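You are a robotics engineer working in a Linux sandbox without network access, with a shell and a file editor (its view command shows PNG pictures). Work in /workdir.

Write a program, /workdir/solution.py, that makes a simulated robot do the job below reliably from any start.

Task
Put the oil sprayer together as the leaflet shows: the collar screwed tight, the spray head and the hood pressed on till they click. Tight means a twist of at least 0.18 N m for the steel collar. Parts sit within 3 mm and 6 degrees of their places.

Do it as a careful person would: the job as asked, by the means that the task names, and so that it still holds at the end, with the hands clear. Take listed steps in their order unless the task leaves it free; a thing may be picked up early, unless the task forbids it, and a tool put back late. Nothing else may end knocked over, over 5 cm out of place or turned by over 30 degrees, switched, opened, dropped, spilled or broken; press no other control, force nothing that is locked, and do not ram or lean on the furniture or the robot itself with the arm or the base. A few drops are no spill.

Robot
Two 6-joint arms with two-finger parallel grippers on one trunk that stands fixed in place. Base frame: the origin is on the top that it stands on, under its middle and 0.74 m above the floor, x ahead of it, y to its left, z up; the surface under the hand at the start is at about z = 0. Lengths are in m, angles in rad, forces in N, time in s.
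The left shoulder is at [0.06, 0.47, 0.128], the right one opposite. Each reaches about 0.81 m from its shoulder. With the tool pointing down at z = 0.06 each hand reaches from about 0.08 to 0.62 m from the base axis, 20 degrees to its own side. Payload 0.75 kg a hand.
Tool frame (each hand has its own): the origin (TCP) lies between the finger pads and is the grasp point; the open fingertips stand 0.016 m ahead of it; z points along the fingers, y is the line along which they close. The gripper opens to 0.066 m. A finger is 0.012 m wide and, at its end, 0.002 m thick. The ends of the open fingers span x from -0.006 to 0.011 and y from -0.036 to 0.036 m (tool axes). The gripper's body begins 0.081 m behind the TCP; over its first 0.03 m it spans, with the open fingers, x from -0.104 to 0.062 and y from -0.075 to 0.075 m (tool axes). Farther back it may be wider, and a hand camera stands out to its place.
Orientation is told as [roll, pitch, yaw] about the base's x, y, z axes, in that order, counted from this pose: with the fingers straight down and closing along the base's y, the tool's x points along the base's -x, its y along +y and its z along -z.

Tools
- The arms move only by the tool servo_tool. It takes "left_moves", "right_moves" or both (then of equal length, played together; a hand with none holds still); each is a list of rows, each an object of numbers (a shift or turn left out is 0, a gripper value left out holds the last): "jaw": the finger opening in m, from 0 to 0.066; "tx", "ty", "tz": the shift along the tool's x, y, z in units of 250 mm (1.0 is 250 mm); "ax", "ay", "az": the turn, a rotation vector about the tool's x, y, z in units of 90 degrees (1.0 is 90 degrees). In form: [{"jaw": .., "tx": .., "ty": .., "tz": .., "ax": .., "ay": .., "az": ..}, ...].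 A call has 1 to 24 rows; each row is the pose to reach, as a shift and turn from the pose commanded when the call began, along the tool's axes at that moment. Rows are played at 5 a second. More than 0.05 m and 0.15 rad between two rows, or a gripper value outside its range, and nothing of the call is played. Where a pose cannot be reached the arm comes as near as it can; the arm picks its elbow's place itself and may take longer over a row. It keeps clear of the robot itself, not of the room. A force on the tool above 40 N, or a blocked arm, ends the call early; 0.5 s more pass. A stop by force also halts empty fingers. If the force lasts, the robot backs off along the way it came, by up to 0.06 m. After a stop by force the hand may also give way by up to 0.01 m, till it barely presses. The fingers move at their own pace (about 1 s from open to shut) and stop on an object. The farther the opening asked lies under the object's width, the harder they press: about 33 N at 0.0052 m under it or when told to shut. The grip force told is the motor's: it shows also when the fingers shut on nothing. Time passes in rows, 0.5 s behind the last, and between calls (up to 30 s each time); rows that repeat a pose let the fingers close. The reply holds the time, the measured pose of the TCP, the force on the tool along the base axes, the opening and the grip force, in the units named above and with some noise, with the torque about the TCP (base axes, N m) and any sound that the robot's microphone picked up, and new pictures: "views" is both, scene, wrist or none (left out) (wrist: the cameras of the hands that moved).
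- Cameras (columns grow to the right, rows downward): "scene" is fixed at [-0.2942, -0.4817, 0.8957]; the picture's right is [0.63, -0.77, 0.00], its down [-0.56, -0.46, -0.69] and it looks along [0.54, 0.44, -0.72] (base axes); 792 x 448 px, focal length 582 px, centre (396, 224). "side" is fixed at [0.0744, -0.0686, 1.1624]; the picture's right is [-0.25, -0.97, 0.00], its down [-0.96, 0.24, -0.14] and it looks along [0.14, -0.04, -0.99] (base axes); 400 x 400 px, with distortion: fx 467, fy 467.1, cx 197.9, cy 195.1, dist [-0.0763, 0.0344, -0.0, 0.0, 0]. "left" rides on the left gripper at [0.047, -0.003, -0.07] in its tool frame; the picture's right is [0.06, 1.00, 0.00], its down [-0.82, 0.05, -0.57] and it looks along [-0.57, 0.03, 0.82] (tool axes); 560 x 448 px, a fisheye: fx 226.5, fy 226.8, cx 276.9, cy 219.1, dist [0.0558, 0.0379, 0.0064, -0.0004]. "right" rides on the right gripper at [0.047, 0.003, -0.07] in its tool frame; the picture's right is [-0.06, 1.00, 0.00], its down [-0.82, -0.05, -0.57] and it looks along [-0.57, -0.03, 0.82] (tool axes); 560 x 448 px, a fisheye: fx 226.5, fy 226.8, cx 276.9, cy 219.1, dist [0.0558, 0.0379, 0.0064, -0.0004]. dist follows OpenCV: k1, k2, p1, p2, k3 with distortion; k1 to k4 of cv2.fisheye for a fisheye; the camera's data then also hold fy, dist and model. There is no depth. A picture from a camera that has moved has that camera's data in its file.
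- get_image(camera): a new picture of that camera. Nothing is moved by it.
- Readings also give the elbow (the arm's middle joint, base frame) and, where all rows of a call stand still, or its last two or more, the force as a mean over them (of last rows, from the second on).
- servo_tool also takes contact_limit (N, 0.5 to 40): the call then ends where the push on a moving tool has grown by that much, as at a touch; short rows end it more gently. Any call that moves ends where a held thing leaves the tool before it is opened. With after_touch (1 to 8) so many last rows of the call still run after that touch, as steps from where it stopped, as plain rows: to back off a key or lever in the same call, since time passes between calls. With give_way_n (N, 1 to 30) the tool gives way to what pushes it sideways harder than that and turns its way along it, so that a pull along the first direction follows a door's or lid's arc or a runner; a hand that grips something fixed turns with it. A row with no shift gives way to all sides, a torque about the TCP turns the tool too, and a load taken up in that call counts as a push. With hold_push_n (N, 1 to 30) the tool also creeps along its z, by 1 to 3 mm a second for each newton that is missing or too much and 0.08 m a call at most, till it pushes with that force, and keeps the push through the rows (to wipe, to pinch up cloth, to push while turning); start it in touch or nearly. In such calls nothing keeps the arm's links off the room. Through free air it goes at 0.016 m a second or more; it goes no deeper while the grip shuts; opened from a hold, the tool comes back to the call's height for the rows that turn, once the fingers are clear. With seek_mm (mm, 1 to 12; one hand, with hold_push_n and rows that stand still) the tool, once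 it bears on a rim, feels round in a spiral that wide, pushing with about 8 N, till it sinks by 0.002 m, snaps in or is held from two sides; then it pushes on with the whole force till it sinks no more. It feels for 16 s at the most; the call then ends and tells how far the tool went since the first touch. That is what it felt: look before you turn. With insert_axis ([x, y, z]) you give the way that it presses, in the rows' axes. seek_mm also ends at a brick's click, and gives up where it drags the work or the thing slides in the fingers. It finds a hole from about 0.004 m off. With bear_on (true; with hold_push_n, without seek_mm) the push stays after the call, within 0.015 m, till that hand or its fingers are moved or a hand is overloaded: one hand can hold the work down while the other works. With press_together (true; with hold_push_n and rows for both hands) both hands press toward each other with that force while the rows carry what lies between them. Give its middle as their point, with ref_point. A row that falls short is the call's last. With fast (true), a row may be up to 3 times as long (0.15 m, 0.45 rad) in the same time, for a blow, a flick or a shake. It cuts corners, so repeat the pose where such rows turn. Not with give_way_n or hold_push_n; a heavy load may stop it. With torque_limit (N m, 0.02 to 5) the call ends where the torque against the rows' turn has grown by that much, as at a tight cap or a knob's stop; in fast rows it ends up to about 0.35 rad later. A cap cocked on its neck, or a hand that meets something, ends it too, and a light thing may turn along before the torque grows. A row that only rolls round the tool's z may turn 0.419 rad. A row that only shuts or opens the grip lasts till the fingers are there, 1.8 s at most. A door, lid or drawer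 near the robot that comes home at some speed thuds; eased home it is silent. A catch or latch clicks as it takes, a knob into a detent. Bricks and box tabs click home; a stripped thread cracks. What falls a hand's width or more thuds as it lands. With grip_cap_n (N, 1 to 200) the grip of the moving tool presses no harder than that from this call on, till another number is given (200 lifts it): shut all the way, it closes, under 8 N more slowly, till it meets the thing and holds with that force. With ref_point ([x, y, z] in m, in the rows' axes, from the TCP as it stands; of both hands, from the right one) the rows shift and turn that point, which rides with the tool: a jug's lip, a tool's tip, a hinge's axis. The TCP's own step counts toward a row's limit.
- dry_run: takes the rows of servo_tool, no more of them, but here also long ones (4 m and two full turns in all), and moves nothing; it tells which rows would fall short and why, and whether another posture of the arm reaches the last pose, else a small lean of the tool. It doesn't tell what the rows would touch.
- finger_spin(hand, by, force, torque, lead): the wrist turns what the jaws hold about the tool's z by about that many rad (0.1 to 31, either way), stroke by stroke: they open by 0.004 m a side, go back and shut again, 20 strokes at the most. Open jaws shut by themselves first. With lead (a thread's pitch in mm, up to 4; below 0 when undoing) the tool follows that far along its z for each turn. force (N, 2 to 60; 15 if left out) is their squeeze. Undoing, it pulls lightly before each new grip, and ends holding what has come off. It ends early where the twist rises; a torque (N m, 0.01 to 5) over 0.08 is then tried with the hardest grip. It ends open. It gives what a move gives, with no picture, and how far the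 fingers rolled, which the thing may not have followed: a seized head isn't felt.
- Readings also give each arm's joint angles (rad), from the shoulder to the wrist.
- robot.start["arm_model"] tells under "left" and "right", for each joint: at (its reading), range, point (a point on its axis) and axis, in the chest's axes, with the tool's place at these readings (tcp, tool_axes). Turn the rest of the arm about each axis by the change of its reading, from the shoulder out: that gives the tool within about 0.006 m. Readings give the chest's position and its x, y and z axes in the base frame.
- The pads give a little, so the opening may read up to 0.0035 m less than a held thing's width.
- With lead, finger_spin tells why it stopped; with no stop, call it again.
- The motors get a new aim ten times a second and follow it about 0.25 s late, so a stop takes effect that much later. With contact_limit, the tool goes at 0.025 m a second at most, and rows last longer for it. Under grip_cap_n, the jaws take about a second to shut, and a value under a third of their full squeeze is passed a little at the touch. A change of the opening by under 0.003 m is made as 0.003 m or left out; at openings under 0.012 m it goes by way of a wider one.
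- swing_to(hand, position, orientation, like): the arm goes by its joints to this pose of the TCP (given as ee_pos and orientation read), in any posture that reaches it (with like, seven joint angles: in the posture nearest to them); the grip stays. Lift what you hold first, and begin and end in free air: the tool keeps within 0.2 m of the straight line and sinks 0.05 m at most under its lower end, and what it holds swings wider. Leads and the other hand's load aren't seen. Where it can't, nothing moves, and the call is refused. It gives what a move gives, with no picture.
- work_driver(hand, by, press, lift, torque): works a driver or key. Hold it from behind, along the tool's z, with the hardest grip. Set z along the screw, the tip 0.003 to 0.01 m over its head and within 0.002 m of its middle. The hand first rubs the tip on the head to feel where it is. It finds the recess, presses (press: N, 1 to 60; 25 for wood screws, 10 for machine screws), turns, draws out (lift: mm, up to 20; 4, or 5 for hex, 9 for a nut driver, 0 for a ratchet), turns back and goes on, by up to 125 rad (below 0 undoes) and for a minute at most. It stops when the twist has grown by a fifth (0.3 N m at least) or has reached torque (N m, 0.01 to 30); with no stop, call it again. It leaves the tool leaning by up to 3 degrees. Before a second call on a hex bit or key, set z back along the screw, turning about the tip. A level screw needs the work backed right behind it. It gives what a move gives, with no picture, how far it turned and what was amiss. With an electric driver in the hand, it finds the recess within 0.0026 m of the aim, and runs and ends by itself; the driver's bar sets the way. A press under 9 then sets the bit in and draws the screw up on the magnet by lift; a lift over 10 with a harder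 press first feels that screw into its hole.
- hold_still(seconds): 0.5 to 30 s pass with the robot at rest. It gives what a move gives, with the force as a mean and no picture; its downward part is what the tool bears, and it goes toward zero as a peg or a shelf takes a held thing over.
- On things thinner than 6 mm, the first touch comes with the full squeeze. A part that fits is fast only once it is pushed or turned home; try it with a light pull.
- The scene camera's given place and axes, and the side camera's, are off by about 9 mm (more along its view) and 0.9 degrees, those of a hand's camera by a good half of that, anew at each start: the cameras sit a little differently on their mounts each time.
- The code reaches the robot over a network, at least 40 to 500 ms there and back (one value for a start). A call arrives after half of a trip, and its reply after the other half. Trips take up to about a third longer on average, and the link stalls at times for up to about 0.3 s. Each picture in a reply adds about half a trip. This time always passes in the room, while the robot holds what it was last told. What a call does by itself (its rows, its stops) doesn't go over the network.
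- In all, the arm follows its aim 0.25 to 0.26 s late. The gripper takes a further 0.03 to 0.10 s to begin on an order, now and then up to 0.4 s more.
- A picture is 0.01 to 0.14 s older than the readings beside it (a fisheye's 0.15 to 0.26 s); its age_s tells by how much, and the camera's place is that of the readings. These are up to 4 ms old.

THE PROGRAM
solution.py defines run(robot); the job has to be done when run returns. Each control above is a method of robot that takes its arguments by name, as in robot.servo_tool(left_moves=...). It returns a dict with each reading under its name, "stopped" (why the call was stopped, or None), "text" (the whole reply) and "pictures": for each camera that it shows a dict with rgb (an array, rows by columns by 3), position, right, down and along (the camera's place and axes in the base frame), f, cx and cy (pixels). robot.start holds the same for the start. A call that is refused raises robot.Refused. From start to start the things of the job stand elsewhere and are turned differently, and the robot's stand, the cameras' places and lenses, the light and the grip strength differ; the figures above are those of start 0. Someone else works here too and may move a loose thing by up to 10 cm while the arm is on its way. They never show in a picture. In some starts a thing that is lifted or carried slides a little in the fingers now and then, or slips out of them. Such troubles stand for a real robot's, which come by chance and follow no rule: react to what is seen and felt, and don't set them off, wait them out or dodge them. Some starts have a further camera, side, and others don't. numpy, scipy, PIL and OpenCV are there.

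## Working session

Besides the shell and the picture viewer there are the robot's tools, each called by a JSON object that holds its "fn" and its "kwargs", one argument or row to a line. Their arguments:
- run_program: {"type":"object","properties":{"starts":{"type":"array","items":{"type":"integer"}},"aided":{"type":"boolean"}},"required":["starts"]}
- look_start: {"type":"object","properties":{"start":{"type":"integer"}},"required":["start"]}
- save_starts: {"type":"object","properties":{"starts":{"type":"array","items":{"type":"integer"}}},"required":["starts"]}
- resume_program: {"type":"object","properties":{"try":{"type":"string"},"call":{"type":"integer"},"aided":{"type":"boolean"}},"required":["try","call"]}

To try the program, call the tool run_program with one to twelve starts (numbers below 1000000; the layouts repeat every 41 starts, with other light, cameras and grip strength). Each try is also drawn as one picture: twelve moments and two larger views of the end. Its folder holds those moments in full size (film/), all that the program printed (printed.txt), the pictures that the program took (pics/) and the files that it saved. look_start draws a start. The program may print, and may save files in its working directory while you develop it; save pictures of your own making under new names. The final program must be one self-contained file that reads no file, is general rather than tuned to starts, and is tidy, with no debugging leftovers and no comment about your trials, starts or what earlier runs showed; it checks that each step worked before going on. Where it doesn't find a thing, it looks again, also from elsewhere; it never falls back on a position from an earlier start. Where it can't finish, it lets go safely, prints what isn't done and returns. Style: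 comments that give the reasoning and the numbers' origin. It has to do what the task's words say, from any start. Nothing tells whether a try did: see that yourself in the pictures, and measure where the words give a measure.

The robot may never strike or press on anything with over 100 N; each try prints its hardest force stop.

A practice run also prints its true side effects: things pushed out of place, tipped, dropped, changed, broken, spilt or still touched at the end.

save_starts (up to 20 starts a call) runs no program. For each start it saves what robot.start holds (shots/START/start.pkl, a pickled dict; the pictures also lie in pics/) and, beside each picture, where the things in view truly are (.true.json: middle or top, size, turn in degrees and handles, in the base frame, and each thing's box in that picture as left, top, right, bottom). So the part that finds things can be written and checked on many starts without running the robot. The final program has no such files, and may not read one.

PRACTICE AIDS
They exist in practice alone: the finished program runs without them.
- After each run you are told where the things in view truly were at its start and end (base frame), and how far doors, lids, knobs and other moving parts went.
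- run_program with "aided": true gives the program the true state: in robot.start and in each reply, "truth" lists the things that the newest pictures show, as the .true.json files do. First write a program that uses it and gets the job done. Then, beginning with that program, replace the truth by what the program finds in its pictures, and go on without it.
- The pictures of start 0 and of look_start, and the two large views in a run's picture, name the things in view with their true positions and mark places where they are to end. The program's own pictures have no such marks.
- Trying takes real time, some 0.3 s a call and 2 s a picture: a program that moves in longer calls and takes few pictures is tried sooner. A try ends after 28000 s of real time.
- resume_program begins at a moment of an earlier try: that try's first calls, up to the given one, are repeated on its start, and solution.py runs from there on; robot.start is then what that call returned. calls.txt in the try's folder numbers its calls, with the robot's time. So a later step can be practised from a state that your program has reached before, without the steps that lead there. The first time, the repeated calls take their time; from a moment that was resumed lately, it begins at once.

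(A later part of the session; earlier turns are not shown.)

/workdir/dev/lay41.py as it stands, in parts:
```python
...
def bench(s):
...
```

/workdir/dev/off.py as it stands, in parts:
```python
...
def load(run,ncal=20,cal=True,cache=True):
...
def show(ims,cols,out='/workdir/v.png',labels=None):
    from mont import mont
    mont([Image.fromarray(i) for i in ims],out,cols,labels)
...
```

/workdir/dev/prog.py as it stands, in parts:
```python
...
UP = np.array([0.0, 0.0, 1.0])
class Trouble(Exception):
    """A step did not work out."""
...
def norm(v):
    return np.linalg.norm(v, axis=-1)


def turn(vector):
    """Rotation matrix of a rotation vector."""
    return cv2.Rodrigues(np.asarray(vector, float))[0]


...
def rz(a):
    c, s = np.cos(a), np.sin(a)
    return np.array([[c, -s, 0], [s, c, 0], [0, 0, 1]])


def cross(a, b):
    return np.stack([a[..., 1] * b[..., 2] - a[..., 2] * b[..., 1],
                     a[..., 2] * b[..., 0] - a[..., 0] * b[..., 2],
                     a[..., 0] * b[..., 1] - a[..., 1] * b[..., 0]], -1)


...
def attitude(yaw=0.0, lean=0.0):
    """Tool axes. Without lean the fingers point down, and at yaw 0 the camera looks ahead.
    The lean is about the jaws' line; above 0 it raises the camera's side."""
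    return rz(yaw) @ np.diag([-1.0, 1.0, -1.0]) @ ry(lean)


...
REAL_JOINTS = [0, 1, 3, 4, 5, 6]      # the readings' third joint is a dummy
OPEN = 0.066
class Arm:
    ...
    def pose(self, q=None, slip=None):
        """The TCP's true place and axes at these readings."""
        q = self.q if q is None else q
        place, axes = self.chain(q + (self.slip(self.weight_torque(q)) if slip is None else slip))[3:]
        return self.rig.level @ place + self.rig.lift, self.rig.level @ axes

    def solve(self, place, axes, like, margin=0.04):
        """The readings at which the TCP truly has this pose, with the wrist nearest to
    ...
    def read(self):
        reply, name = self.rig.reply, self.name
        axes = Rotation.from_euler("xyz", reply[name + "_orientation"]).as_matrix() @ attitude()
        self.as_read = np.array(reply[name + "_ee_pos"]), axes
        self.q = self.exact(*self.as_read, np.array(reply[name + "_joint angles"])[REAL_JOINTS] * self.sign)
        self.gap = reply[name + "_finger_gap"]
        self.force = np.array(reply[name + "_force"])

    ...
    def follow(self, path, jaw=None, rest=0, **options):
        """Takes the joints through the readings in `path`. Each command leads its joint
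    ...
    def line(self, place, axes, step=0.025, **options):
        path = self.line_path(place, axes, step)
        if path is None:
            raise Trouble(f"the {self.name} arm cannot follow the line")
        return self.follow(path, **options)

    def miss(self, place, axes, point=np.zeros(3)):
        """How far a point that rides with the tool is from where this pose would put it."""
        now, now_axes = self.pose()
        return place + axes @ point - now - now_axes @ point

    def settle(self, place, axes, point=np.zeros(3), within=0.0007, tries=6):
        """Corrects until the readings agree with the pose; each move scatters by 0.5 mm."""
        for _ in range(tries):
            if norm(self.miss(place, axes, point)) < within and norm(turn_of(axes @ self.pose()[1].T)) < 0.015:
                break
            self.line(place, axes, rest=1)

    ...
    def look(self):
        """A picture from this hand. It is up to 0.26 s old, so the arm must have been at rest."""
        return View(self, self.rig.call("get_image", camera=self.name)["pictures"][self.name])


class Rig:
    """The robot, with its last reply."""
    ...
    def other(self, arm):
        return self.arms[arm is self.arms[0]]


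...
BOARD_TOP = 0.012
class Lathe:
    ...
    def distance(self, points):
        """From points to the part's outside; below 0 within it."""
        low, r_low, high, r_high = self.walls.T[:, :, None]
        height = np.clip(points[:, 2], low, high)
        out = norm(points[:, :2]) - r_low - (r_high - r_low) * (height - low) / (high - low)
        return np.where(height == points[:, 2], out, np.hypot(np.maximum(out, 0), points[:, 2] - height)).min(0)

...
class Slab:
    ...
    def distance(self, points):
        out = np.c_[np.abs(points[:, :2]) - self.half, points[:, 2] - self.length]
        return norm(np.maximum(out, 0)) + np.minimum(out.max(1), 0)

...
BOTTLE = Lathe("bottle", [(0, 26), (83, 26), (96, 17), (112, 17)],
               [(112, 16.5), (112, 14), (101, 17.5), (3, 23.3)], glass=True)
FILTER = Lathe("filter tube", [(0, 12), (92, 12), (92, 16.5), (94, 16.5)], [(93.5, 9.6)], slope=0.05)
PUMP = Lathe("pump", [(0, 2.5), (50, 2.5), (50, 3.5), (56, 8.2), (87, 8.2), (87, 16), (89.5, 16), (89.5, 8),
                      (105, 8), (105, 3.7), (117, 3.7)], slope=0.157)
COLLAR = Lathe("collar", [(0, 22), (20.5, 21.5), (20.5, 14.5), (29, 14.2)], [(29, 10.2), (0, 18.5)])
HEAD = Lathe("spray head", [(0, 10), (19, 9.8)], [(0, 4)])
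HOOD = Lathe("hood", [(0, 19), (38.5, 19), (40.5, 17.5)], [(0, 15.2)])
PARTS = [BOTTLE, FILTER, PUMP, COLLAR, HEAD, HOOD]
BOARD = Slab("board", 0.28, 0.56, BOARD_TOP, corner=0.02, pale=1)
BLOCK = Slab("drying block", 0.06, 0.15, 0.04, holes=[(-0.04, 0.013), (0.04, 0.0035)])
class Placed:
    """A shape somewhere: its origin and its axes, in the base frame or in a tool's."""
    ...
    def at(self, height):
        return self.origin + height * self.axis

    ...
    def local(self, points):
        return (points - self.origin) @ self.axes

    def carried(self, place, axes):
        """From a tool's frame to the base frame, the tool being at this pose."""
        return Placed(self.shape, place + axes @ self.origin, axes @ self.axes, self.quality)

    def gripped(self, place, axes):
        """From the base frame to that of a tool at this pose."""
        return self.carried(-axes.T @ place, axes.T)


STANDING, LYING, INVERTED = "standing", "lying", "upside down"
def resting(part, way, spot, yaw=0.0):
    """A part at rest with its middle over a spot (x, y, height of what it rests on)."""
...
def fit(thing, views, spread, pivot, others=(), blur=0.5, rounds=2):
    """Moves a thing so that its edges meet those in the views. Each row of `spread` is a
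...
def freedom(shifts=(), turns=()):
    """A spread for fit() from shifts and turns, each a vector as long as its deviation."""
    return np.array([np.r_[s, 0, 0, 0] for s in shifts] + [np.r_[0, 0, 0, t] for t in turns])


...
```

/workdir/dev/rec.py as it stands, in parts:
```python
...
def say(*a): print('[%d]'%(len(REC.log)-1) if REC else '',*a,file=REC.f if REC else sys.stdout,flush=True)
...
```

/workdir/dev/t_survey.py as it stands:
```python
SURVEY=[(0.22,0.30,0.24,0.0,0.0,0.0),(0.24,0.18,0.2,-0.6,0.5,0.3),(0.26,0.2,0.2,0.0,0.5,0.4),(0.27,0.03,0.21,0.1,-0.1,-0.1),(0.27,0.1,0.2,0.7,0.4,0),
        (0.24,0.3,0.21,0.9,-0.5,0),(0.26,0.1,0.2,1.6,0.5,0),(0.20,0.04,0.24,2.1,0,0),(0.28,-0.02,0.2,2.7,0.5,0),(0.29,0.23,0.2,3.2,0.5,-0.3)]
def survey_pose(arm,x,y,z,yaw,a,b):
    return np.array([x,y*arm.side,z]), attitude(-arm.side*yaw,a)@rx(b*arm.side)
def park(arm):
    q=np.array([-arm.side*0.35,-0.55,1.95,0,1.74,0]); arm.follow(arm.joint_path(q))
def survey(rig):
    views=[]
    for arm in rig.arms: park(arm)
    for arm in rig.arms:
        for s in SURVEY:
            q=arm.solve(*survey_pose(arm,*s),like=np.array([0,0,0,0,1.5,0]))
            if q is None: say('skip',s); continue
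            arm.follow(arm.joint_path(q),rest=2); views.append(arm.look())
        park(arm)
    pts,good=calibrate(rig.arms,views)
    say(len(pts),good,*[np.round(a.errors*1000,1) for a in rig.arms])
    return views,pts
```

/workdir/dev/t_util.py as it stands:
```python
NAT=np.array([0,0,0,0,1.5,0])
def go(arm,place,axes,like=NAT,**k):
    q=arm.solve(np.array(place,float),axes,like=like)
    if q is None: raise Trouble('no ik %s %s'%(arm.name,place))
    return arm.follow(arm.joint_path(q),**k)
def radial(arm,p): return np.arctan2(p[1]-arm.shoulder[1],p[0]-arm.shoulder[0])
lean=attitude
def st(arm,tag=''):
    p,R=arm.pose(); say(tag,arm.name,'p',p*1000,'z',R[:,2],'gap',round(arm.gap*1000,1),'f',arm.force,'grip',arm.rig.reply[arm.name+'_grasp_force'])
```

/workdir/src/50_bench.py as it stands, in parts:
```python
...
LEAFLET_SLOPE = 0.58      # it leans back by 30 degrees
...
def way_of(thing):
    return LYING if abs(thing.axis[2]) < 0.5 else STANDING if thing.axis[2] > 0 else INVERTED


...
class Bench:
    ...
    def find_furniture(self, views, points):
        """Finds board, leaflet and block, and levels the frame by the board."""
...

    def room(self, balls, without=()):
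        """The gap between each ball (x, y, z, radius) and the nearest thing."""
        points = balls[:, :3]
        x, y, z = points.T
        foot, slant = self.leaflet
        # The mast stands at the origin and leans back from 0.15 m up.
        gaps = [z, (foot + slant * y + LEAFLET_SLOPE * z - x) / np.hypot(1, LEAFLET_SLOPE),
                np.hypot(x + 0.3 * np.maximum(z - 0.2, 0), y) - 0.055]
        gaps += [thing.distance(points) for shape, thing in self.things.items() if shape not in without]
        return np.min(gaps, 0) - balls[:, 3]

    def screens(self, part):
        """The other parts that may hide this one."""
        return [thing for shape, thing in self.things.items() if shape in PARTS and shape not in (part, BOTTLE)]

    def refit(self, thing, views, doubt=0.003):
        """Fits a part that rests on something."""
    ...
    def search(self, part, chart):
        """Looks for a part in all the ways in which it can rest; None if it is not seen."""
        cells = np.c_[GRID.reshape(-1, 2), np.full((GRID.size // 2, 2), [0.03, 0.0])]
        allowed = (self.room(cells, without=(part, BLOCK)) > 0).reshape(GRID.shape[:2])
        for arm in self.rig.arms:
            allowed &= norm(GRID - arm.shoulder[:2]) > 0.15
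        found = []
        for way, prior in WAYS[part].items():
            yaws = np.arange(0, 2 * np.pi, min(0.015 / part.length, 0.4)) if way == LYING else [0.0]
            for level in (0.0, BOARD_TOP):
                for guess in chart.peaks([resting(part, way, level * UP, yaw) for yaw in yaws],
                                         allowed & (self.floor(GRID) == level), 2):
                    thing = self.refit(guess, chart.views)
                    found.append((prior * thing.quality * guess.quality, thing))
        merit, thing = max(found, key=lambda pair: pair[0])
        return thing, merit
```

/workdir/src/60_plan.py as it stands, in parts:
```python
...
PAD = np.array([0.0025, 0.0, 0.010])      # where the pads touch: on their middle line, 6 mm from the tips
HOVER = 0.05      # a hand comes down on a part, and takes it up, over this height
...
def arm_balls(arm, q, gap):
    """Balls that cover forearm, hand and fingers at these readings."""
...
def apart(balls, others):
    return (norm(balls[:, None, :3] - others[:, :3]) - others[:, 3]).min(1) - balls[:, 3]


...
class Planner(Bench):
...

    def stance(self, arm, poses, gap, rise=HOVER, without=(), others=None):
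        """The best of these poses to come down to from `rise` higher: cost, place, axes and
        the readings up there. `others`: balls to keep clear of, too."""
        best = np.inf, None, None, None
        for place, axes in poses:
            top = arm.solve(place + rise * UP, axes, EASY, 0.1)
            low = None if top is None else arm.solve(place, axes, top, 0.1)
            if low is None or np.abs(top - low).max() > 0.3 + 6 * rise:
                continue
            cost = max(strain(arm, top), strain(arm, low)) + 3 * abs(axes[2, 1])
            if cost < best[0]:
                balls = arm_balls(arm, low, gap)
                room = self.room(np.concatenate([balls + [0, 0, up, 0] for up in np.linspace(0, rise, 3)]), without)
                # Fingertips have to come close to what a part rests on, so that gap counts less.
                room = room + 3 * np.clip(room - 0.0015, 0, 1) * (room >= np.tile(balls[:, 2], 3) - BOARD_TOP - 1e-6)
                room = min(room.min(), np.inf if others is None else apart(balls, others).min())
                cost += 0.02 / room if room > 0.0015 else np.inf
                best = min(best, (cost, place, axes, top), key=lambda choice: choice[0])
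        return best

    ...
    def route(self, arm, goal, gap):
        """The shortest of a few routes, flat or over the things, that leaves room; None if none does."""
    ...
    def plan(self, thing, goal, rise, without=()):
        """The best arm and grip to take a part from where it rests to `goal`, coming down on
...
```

```bash
cd /workdir && cat > src/70_job.py <<'E'

# ---------------------------------------------------------------- handling

PARKED = np.array([0.35, -0.55, 1.95, 0.0, 1.74, 0.0])      # the right arm's angles, folded above its own side


class Hands(Planner):
    """The moves that the job is made of."""

    def travel(self, arm, goal, rest=2):
        path = self.route(arm, goal, arm.gap)
        if path is None:
            raise Trouble(f"no free way for the {arm.name} arm")
        arm.follow(path, rest=rest)

    def park(self, arm):
        goal = PARKED * [-arm.side, 1, 1, 1, 1, 1]
        if np.abs(arm.q - goal).max() > 0.1:
            self.travel(arm, goal, 0)

    def pick(self, arm, grip, held, stance):
        """Looks again from just above a part, takes it and lifts it."""
        part = held.shape
        _, place, axes, top = stance
        self.travel(arm, top)
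        views, thing = [], self.things[part]
        for height, doubt in ((0.015, 0.004), (0.0, 0.0015)):
            views.append(arm.look())
            seen = self.refit(thing, views, doubt)
            say('pick',part.name,'q %.2f'%seen.quality,(seen.middle-thing.middle)*1000,way_of(seen))
            if way_of(thing) == LYING:
                axes = turn(cross(thing.axis, seen.axis)) @ axes
            thing = self.things[part] = seen
            place = thing.at(grip.height) - axes @ PAD
            arm.line(place + height * UP, axes, 0.012, jaw=grip.opening, rest=2)
        arm.settle(place, axes); st(arm,'at')
        arm.jaws(0.0); st(arm,'gripped')
        if abs(arm.gap + 0.0015 - grip.width) > 0.0035:
            raise Trouble(f"the {part.name} is not between the fingers")
        arm.load = held
        del self.things[part]
        v=arm.look(); self.inhand(arm,[v],'gripped')
        arm.line(place + HOVER * UP, axes, 0.012, rest=2)
        v=arm.look(); self.inhand(arm,[v],'lifted')

    def inhand(self,arm,views,tag,doubt=0.002):
        place,axes=arm.pose(); th=arm.load.carried(place,axes)
        f=fit(th,views,freedom([doubt*axes[:,0],0.0007*axes[:,1],doubt*axes[:,2]],[0.015*axes[:,0],0.05*axes[:,1]]),place+axes@PAD)
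        g=f.gripped(place,axes); h=arm.load.local(PAD)[2]
        say('inhand',tag,'q %.2f'%f.quality,(g.at(h)-arm.load.at(h))*1000,'turn',np.degrees(cross(arm.load.axis,g.axis)))
        return g

    def watch(self, worker, point, readings):
        """Brings the other hand's camera level with a point, across the worker's own view of it."""
        arm = self.rig.other(worker)
        others = np.concatenate([arm_balls(worker, q, worker.gap)[::2] for q in readings])
        jaws = worker.pose(readings[0])[1][:, 1]
        best = (np.inf,)
        for yaw, lean, far in product(np.arange(0, 2 * np.pi, 0.2), (-0.9, -1.2, -1.5), (0.145, 0.175)):
            axes, toward = attitude(yaw, lean), rz(yaw)[:, 0]
            cost = 4 * (1 - abs(toward @ jaws)) + 20 * far
            if cost < best[0]:
                stance = self.stance(arm, [(point - far * toward + 0.01 * UP - axes @ arm.mount[0], axes)], OPEN, 0, others=others)
                best = min(best, (cost + stance[0], stance[3]), key=lambda choice: choice[0])
        if np.isinf(best[0]):
            raise Trouble("no place to watch from")
        say('watch',best)
        self.travel(arm, best[1])
        return arm

    def free_spot(self):
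        """Where the bottle is best worked on: in easy reach of both hands, with room round it."""
        spots = np.array([(x, y, BOARD_TOP) for x in np.arange(0.13, 0.32, 0.01) for y in np.arange(-0.08, 0.081, 0.01)])
        room = self.room(np.c_[spots + 0.015 * UP, 0 * spots[:, 0]], (BOTTLE,), ground=False) - BOTTLE.radius
        far = np.max([norm((spots - arm.shoulder)[:, :2]) for arm in self.rig.arms], 0)
        cost = (0.03 / np.maximum(room, 1e-4) + 50 * np.maximum(far - 0.51, 0) + 30 * np.maximum(0.2 - spots[:, 0], 0)
                + 2 * norm(spots - self.things[BOTTLE].origin))
        cost[self.things[BOARD].distance(spots - UP) > -0.04] = np.inf
        return spots[cost.argmin()]
E
python3 - <<'E'
p='/workdir/src/50_bench.py'; t=open(p).read()
old=t[t.index('    def room(self'):t.index('    def screens')]
new='''    def room(self, balls, without=(), ground=True):
        """The gap between each ball (x, y, z, radius) and the nearest thing."""
        points = balls[:, :3]
        x, y, z = points.T
        foot, slant = self.leaflet
        # The mast stands at the origin and leans back from 0.2 m up.
        gaps = [(foot + slant * y + LEAFLET_SLOPE * z - x) / np.hypot(1, LEAFLET_SLOPE),
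                np.hypot(x + 0.3 * np.maximum(z - 0.2, 0), y) - 0.055]
        gaps += [thing.distance(points) for shape, thing in self.things.items() if shape not in (BOARD, *without)]
        if ground:
            gaps += [z, self.things[BOARD].distance(points)]
        return np.min(gaps, 0) - balls[:, 3]

'''
t=t.replace(old,new)
t=t.replace("self.room(cells, without=(part, BLOCK))","self.room(cells, (part, BLOCK), ground=False)")
open(p,'w').write(t)
p='/workdir/src/60_plan.py'; t=open(p).read()
old=t[t.index("                room = self.room(np.concatenate([balls + [0, 0, up"):t.index("                best = min(best, (cost, place, axes, top)")]
new='''                swept = np.concatenate([balls + [0, 0, up, 0] for up in np.linspace(0, rise, 3)])
                room = min(self.room(swept, without, ground=False).min(), apart(balls, others).min() if len(others) else 1)
                # The fingertips have to come close to what a part rests on, so that gap counts less.
                ground = min(self.things[BOARD].distance(balls[:, :3]) - balls[:, 3]).clip(max=min(balls[:, 2] - balls[:, 3]))
                cost += 0.02 / room + 0.005 / ground if min(room, ground) > 0.0015 else np.inf
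'''
t=t.replace(old,new).replace("without=(), others=None):","without=(), others=()):")
open(p,'w').write(t)
E
cat > dev/t4.py <<'E'
SEAT={FILTER:0.020,PUMP:0.027,COLLAR:0.105,HEAD:0.136,HOOD:0.119}
ENTRY={FILTER:0.112,PUMP:0.114,COLLAR:0.144,HEAD:0.144,HOOD:0.155}
def begin(robot):
    rig=Rig(robot); views,pts=survey(rig); J=Hands(rig); ch=J.find_furniture(views,pts)
    for part in (HOOD,HEAD,FILTER,BOTTLE,PUMP,COLLAR):
        J.things[part],m=J.search(part,ch)
    say({p.name[:4]:(t.origin*1000).round(1) for p,t in J.things.items()})
    return J
def shift(J,part,goal):
    c,arm,grip,held,a,b=J.plan(J.things[part],goal,HOVER); say('shift',part.name,goal.origin,c,arm.name)
    J.park(J.rig.other(arm)); J.pick(arm,grip,held,a); J.travel(arm,b[3],0)
    arm.line(b[1]+0.01*UP,b[2],0.012); arm.line(b[1]+0.0005*UP,b[2],0.004,rest=1); arm.settle(b[1]+0.0005*UP,b[2]); st(arm,'down')
    arm.jaws(grip.opening); arm.load=None; arm.line(b[1]+HOVER*UP,b[2],0.012,rest=2,jaw=OPEN)
    f=J.refit(goal,[arm.look()],0.002); say('set down q %.2f'%f.quality,(f.origin-goal.origin)*1000); J.things[part]=f
def bring(J,part):
    foot=J.things[BOTTLE].origin; goal=Placed(part,foot+SEAT[part]*UP,np.eye(3)); rise=ENTRY[part]+0.012-SEAT[part]; below=PARTS[:PARTS.index(part)]
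    c,arm,grip,held,a,b=J.plan(J.things[part],goal,rise,below); say('mount',part.name,c,arm.name,grip.height,held.axis)
    J.park(J.rig.other(arm)); J.pick(arm,grip,held,a)
    w=J.watch(arm,foot+ENTRY[part]*UP,[b[3],arm.solve(b[1],b[2],b[3])])
    J.travel(arm,b[3]); arm.settle(b[1]+(rise-grip.drop)*UP,b[2])
    own,side=arm.look(),w.look(); top=J.things[below[-1]]
    for nm,vs in(('own',[own]),('side',[side]),('both',[own,side])):
        f=fit(top,vs,freedom(np.diag([0.002,0.002,0.001])),top.at(top.shape.length),J.screens(top.shape)+[arm.load.carried(*arm.pose())])
        say('top',nm,'q %.2f'%f.quality,(f.origin-top.origin)*1000)
        g=J.inhand(arm,vs,nm)
    arm.load=g; J.things[top.shape]=f
    # aim
    goal=Placed(part,f.origin*[1,1,0]+(foot[2]+SEAT[part])*UP,np.eye(3))
    axes=turn(cross(arm.pose()[1]@g.axis,UP))@arm.pose()[1]; place=goal.origin-axes@g.origin
    arm.line(place+(rise-0.008)*UP,axes,0.004,rest=1); arm.settle(place+(rise-0.008)*UP,axes,g.origin,0.0005); own,side=arm.look(),w.look()
    return arm,w,grip,goal,place,axes,rise
def drop_in(J,part):
    arm,w,grip,goal,place,axes,rise=bring(J,part)
    arm.line(place+grip.drop*UP,axes,0.005,rest=2); st(arm,'in'); say('miss',arm.miss(place+grip.drop*UP,axes)*1000); arm.look(),w.look()
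    arm.jaws(grip.opening+0.01); arm.load=None; arm.line(place+(grip.drop+0.06)*UP,axes,0.012,rest=2,jaw=OPEN); own,side=arm.look(),w.look()
    f=fit(goal,[own,side],freedom(np.diag([0.002,0.002,0.003]),[[0.02,0,0],[0,0.02,0]]),goal.at(part.length),J.screens(part)); J.things[part]=f
    say('seated q %.2f'%f.quality,(f.at(part.length)-goal.at(part.length))*1000,f.axis)
    J.park(w); J.park(arm)
@recorded
def run(robot):
    J=begin(robot)
    shift(J,BOTTLE,resting(BOTTLE,STANDING,J.free_spot()))
    drop_in(J,FILTER); drop_in(J,PUMP)
E
python3 build.py 010_start0:46 dev/rec.py dev/t_survey.py dev/t_util.py dev/t4.py; cat > /tmp/x.py <<'E'
import sys; sys.path.insert(0,'/workdir/dev')
from lay41 import *
for s in range(0,41,3):
    B=bench(s); B.__class__=Hands; print(s,B.free_spot()[:2],end=' ')
E
python3 /tmp/x.py
```

```text
0 [0.19 0.01] 3 [ 0.2  -0.01] 6 [ 0.21 -0.01] 9 [ 0.16 -0.03] 12 [ 0.26 -0.  ] 15 [ 0.23 -0.01] 18 [0.21 0.02] 21 [ 0.26 -0.  ] 24 [ 0.21 -0.01] 27 [ 0.26 -0.  ] 30 [ 0.25 -0.  ] 33 [0.19 0.03] 36 [ 0.24 -0.01] 39 [0.2  0.02] 
```

{"fn": "resume_program", "kwargs": {
  "try": "010_start0",
  "call": 46
}}

```text
start 0: the program ran to its end; ended at 254 s after 80 calls; force stops 0; side effects: os pump is still touched; picture: runs/011_start0/film.png
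truly, at the start (base frame, m): glass sprayer bottle middle [0.216, -0.158, 0.068], turned 66.0 degrees; steel filter tube middle [0.287, 0.172, 0.059], turned 145.0 degrees; white spray pump middle [0.287, -0.007, 0.023], turned 102.0 degrees; steel collar middle [0.342, 0.096, 0.027], turned 8.0 degrees; green spray head middle [0.154, -0.223, 0.022], turned 167.0 degrees; pale green hood middle [0.3, -0.129, 0.032], turned 102.0 degrees; drying block middle [0.243, 0.13, 0.032], turned -89.0 degrees
truly, at the end (base frame, m): glass sprayer bottle middle [0.177, 0.004, 0.068], turned 82.0 degrees; steel filter tube middle [0.176, 0.004, 0.079], turned 169.0 degrees; white spray pump middle [0.286, -0.007, 0.085], turned 102.0 degrees; steel collar middle [0.342, 0.096, 0.027], turned 8.0 degrees; green spray head middle [0.154, -0.223, 0.022], turned 167.0 degrees; pale green hood middle [0.3, -0.129, 0.032], turned 102.0 degrees; small maple board middle [0.246, -0.035, 0.006], turned -89.0 degrees; drying block middle [0.243, 0.13, 0.032], turned -89.0 degrees; oil sprayer leaflet middle [0.507, -0.062, 0.133], turned -90.0 degrees
EXC ENTRY[part]*UP,[b[3],arm.solve(b[1],b[2],b[3])])
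  File "solution.py", line 1089, in watch
    self.travel(arm, best[1])
    ~~~~~~~~~~~^^^^^^^^^^^^^^
  File "solution.py", line 1034, in travel
    raise Trouble(f"no free way for the {arm.name} arm")
<run_path>.Trouble: no free way for the left arm
```

```bash
cd /workdir && cut -c1-230 runs/011_start0/out.txt | grep -v "^ " | head -50; wc -l solution.py
```

```text
[46] 2654 0.6450344149459194 [  32.1   -8.5   -3.9 -122.5  -18.8  -22.5    0.5    3.8    1.9   -3.    -0.5   -1.2    0.5   -1.6   -0.8] [-18.  -16.7   4.2  -0.2  34.9 -54.7  -2.2   0.5   3.2  -2.8  -0.5  -1.8   0.9   0.2  -1.7]
[46] {'boar': array([247.8, -39.5,   0. ]), 'dryi': array([247.8, 125.3,  12.9]), 'hood': array([ 300.5, -134.4,   12.4]), 'spra': array([ 152.1, -225.9,   12.3]), 'filt': array([291.6, 166.1,  13. ]), 'bott': array([ 215.8, -162.
[46] shift bottle [ 0.18  -0.     0.012] 0.691214946535943 right
[48] pick bottle q 0.19 [0.395  0.6205 1.1433] standing
[50] pick bottle q 0.19 [-0.278   0.0482  0.6287] standing
[53] at right p [ 218.2973 -161.034   127.2444] z [-0.0019 -0.0021 -1.    ] gap 51.0 f [ -5.3 -11.5  -3.9] grip 0.1
[54] gripped right p [ 217.5663 -160.4649  127.6605] z [ 0.0015 -0.0047 -1.    ] gap 33.1 f [-5.  -8.5  0.4] grip 33.5
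[55] inhand gripped q 0.23 [-0.259   0.5741  0.2742] turn [-0.032  -0.1765 -0.    ]
[57] inhand lifted q 0.24 [-0.2705  0.4628 -0.0392] turn [ 0.0949 -0.2069  0.    ]
[66] down right p [181.1434   2.1751 127.3375] z [-0.0012  0.0027 -1.    ] gap 33.1 f [ 3.7 15.3 21.4] grip 32.7
[69] set down q 0.18 [0.1627 0.6121 1.1027]
[69] mount filter tube 1.7437366209114922 left 0.087 [ 0.1736  0.     -0.9848]
[73] pick filter tube q 0.55 [0.0007 0.0132 0.8704] standing
[75] pick filter tube q 0.54 [ 0.0714 -0.2024  0.1202] standing
[82] at left p [295.6735 164.4726 112.4294] z [-0.1707 -0.0044 -0.9853] gap 51.0 f [  8.7 -10.5   1. ] grip 0.1
[83] gripped left p [295.5655 164.5772 112.4236] z [-0.1707 -0.0044 -0.9853] gap 31.6 f [ 5.8 -6.7 -0.2] grip 32.9
[84] inhand gripped q 0.46 [-0.9717  0.1981  2.5388] turn [ 0.1057 -0.3445  0.0186]
[86] inhand lifted q 0.41 [-0.1692  0.3305  1.4431] turn [0.3232 2.5825 0.057 ]
[86] watch (np.float64(4.181470488081046), array([ 0.8086,  0.2789,  1.917 ,  1.3489,  1.1956, -2.0695]))
[97] top own q 0.09 [ 0.1622 -3.104  -0.0992]
[97] inhand own q 0.39 [0.5218 0.1997 0.6445] turn [0.8683 5.5721 0.1531]
[97] top side q 0.20 [-2.7476  0.8441  1.2079]
[97] inhand side q 0.15 [-0.5946 -0.2435 -0.1409] turn [0.2294 1.2579 0.0404]
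[97] top both q 0.16 [-1.9152 -0.2461  1.2894]
[97] inhand both q 0.21 [-0.3584  0.2684  1.4043] turn [-0.4657  1.0408 -0.0821]
[107] in left p [183.011    1.8459 141.91  ] z [-0.1359 -0.0769 -0.9877] gap 31.6 f [-0.2  2.6  2.6] grip 32.4
[107] miss [-1.3031  0.3096  4.1262]
[113] seated q 0.36 [ 0.584  -1.6367  1.4433] [-0.0098  0.008   0.9999]
[116] mount pump 3.3326996337835655 right 0.099 [-0.9848  0.     -0.1736]
[119] pick pump q 0.57 [ 0.2085  0.8627 -0.9727] lying
[121] pick pump q 0.42 [ 0.2735  0.3135 -0.3558] lying
[122] at right p [330.4742  -2.0461  40.4085] z [-0.011  -0.0023 -0.9999] gap 34.0 f [-0.3 -0.8  4.3] grip 0.1
[123] gripped right p [330.6864  -2.6708  37.5126] z [-0.0067 -0.0044 -1.    ] gap 14.5 f [4.7 9.3 6.9] grip 32.6
[124] inhand gripped q 0.38 [-0.0653  0.7256 -1.8885] turn [-0.0229  1.1399  0.1299]
[126] inhand lifted q 0.39 [-0.0844  0.6957 -1.9263] turn [-0.0033  1.0103  0.0185]
[126] watch (np.float64(4.222173995762841), array([-0.9363,  0.6979,  1.0964, -0.6929,  1.7643,  2.0161]))
[126] Traceback (most recent call last):
<run_path>.Trouble: no free way for the left arm

[126] real time 187
1210 solution.py
```

View /workdir/runs/011_start0/film.png

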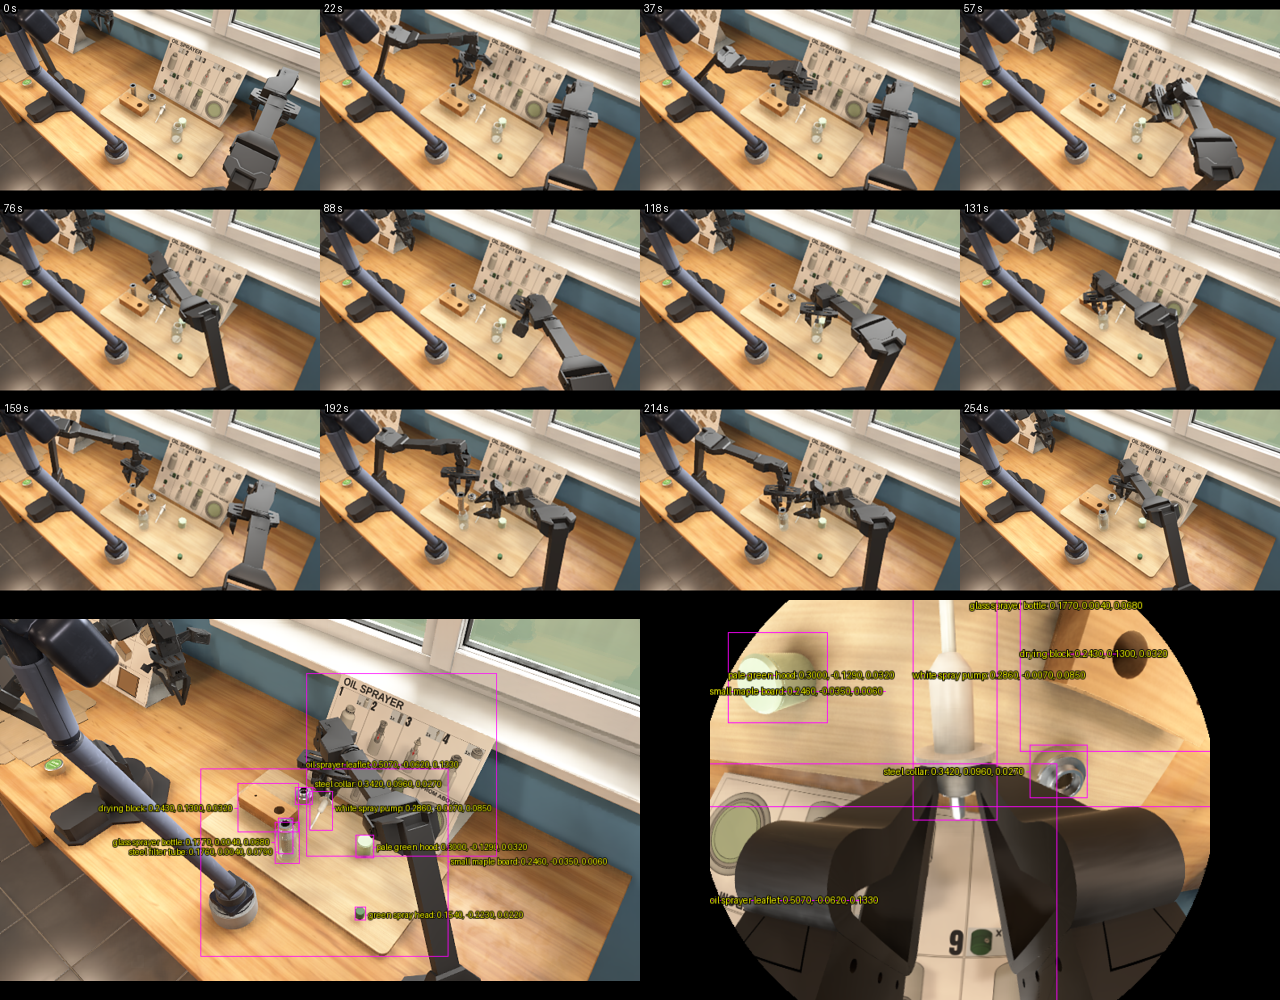

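```bash
cd /workdir && wc -l src/*; cat > /tmp/x.py <<'E'
import sys; sys.path.insert(0,'/workdir/dev')
from off import *
rig,views,pts=load('011_start0')
log=rig.log
for run in('011_start0','008_start10'):
  log=pickle.load(open(f'/workdir/runs/{run}/log.pkl','rb')); last=log[0][2]
  for k,(n,kw,r) in enumerate(log):
    if 'left_ee_pos' not in r: continue
    if n=='servo_tool':
        for h in('left','right'):
            rows=kw.get(h+'_moves')
            d=(np.array(r[h+'_ee_pos'])-last[h+'_ee_pos'])*1000
            if (rows and 'tx' not in rows[0]) or (not rows and norm(d)>0.4): print(run,k,h,'jaws' if rows else 'idle',rows[0]['jaw'] if rows else '',d,np.round((np.array(r[h+'_joint angles'])-last[h+'_joint angles'])*1000)[REAL_JOINTS],round(r['time_s']-last['time_s'],1))
    last=r
V={v.k:v for v in views}
show([V[k].rgb for k in sorted(V) if 95<=k<=113][:8],4)
E
python3 /tmp/x.py
```

```text
   64 src/00_head.py
  234 src/10_arm.py
  141 src/20_view.py
  147 src/30_shapes.py
   93 src/35_fit.py
   75 src/40_search.py
  122 src/50_bench.py
  145 src/60_plan.py
   79 src/70_job.py
 1100 total
011_start0 2 left idle  [-0.8  0.1 -0.6] [ 2. -2.  2.  0.  0.  0.] 2.0
011_start0 3 right idle  [-1.3  0.2 -0.7] [ 2. -4.  4.  0.  2. -2.] 2.3
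011_start0 5 right idle  [-1.5  0.6 -0.4] [ 7. -3.  5. -2.  0.  0.] 4.1
011_start0 7 right idle  [-0.3  0.  -0.3] [0. 0. 2. 0. 0. 0.] 3.3
011_start0 9 right idle  [-0.4 -0.3 -0.3] [ 0. -2.  0.  0.  0.  0.] 3.8
011_start0 25 left idle  [0.1 0.  0.9] [-1. -2. -2.  0.  2.  2.] 2.3
011_start0 27 left idle  [-0.1  0.2  0.6] [ 0.  0. -2.  0.  0.  0.] 4.1
011_start0 29 left idle  [-0.1  0.   0.5] [ 0. -1. -1.  2.  1.  5.] 3.2
011_start0 31 left idle  [-0.1  0.   0.4] [0. 0. 0. 0. 0. 0.] 3.9
011_start0 35 left idle  [-0.5  0.   0.4] [0. 0. 0. 0. 0. 0.] 4.0
011_start0 47 left idle  [-0.3  0.   0.4] [ 0. -1.  0.  0.  0.  0.] 14.7
011_start0 54 right jaws 0.0 [-0.8  0.6  0.4] [ 4.  0. -1. -1.  4.  3.] 2.2
011_start0 67 right jaws 0.051000000000000004 [ 0.9 -1.4 -3.7] [ 0.  4.  5. -7. -3.  0.] 1.9
011_start0 72 right idle  [-0.4 -0.2 -0.3] [ 0. -2.  4. -2. -1.  0.] 4.2
011_start0 83 left jaws 0.0 [-0.1  0.1  0. ] [0. 0. 2. 0. 0. 0.] 2.2
011_start0 87 left idle  [ 0.1 -0.5  2.2] [ 0. -2. -3. -1.  1.  0.] 6.8
011_start0 88 left idle  [ 0.3 -0.2  0.7] [ 0. -2. -2.  0.  0.  0.] 2.2
011_start0 89 right idle  [0.3 0.8 0.8] [ 0.  2. -3.  0.  0.  0.] 4.3
011_start0 93 right idle  [0.4 0.  0.1] [ 0.  0. -2.  0.  0.  0.] 1.4
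011_start0 101 right idle  [-0.3  0.4 -0.3] [0. 0. 0. 0. 0. 0.] 1.5
011_start0 110 left jaws 0.061000000000000006 [-0.1  0.1 -1.1] [ 0.  1.  2.  0. -1.  0.] 3.5
011_start0 114 left idle  [-0.5 -0.3  3.1] [ 0. -5. -5.  0.  1.  0.] 7.5
011_start0 115 left idle  [-0.1  0.1  0.5] [0. 0. 0. 0. 0. 0.] 2.0
011_start0 116 right idle  [-0.8 -0.4  0.1] [-2. -3.  2. -2.  0.  4.] 5.8
011_start0 117 left idle  [-0.8  0.4 -0.3] [ 0. -1.  4.  0.  2.  0.] 6.3
011_start0 123 right jaws 0.0 [ 0.2 -0.6 -2.9] [ 0.  0.  9. -4. -9. -4.] 2.2
008_start10 2 left idle  [-0.7  0.7 -1.1] [-6. -4.  6.  2.  0. -3.] 2.2
008_start10 3 right idle  [-1.1 -0.7 -0.6] [ 0. -2.  4.  0.  0. -1.] 2.2
008_start10 5 right idle  [-0.4 -0.3 -0.3] [-2.  0.  1.  0.  2.  0.] 2.9
008_start10 9 right idle  [-0.4 -0.2 -0.1] [ 0. -2.  2.  0.  0.  0.] 4.1
008_start10 11 right idle  [-0.4 -0.3  0.1] [0. 0. 0. 0. 1. 0.] 4.2
008_start10 22 left idle  [0.3 0.1 0.7] [ 0.  3. -5. -1.  4.  0.] 2.2
008_start10 24 left idle  [0.2 0.  0.5] [-2.  0. -2.  0.  2.  0.] 2.8
008_start10 26 left idle  [0.6 0.1 0.4] [ 0.  0. -1.  0.  0.  0.] 3.1
008_start10 41 right idle  [ 0.5 -0.4  1.5] [-3.  2. -7.  0.  3.  1.] 7.2
008_start10 43 left idle  [ 0.7 -0.2  0.9] [ 1.  0. -3.  0.  0.  0.] 4.9
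008_start10 62 left idle  [ 0.6 -0.9  0.8] [ 2.  2. -3.  2. -2. -2.] 4.2
008_start10 64 left idle  [ 0.2 -0.4  0.3] [ 0.  1. -2.  0.  0.  0.] 4.7
008_start10 67 right idle  [ 0.  -0.7 -0.4] [-5. -1.  2.  1.  0. -5.] 1.4
008_start10 69 left idle  [ 0.4 -0.6  0.9] [ 2.  2. -3.  0. -1.  0.] 4.6
008_start10 125 left idle  [-0.7 -0.4 -0.2] [2. 0. 0. 0. 0. 0.] 2.7
008_start10 127 left idle  [-0.5  0.  -0.4] [ 2.  0.  0. -4.  0. -4.] 3.8
008_start10 143 right idle  [-1.1 -1.9 -1.1] [-10.  -6.   7.   2.   0.   2.] 5.6
008_start10 145 left idle  [-0.1  1.3  2.2] [-3. -4. -3. -5.  6.  3.] 5.6
008_start10 148 right idle  [0.3 0.8 1.1] [ 2.  0. -4.  2. -2.  0.] 5.5
```

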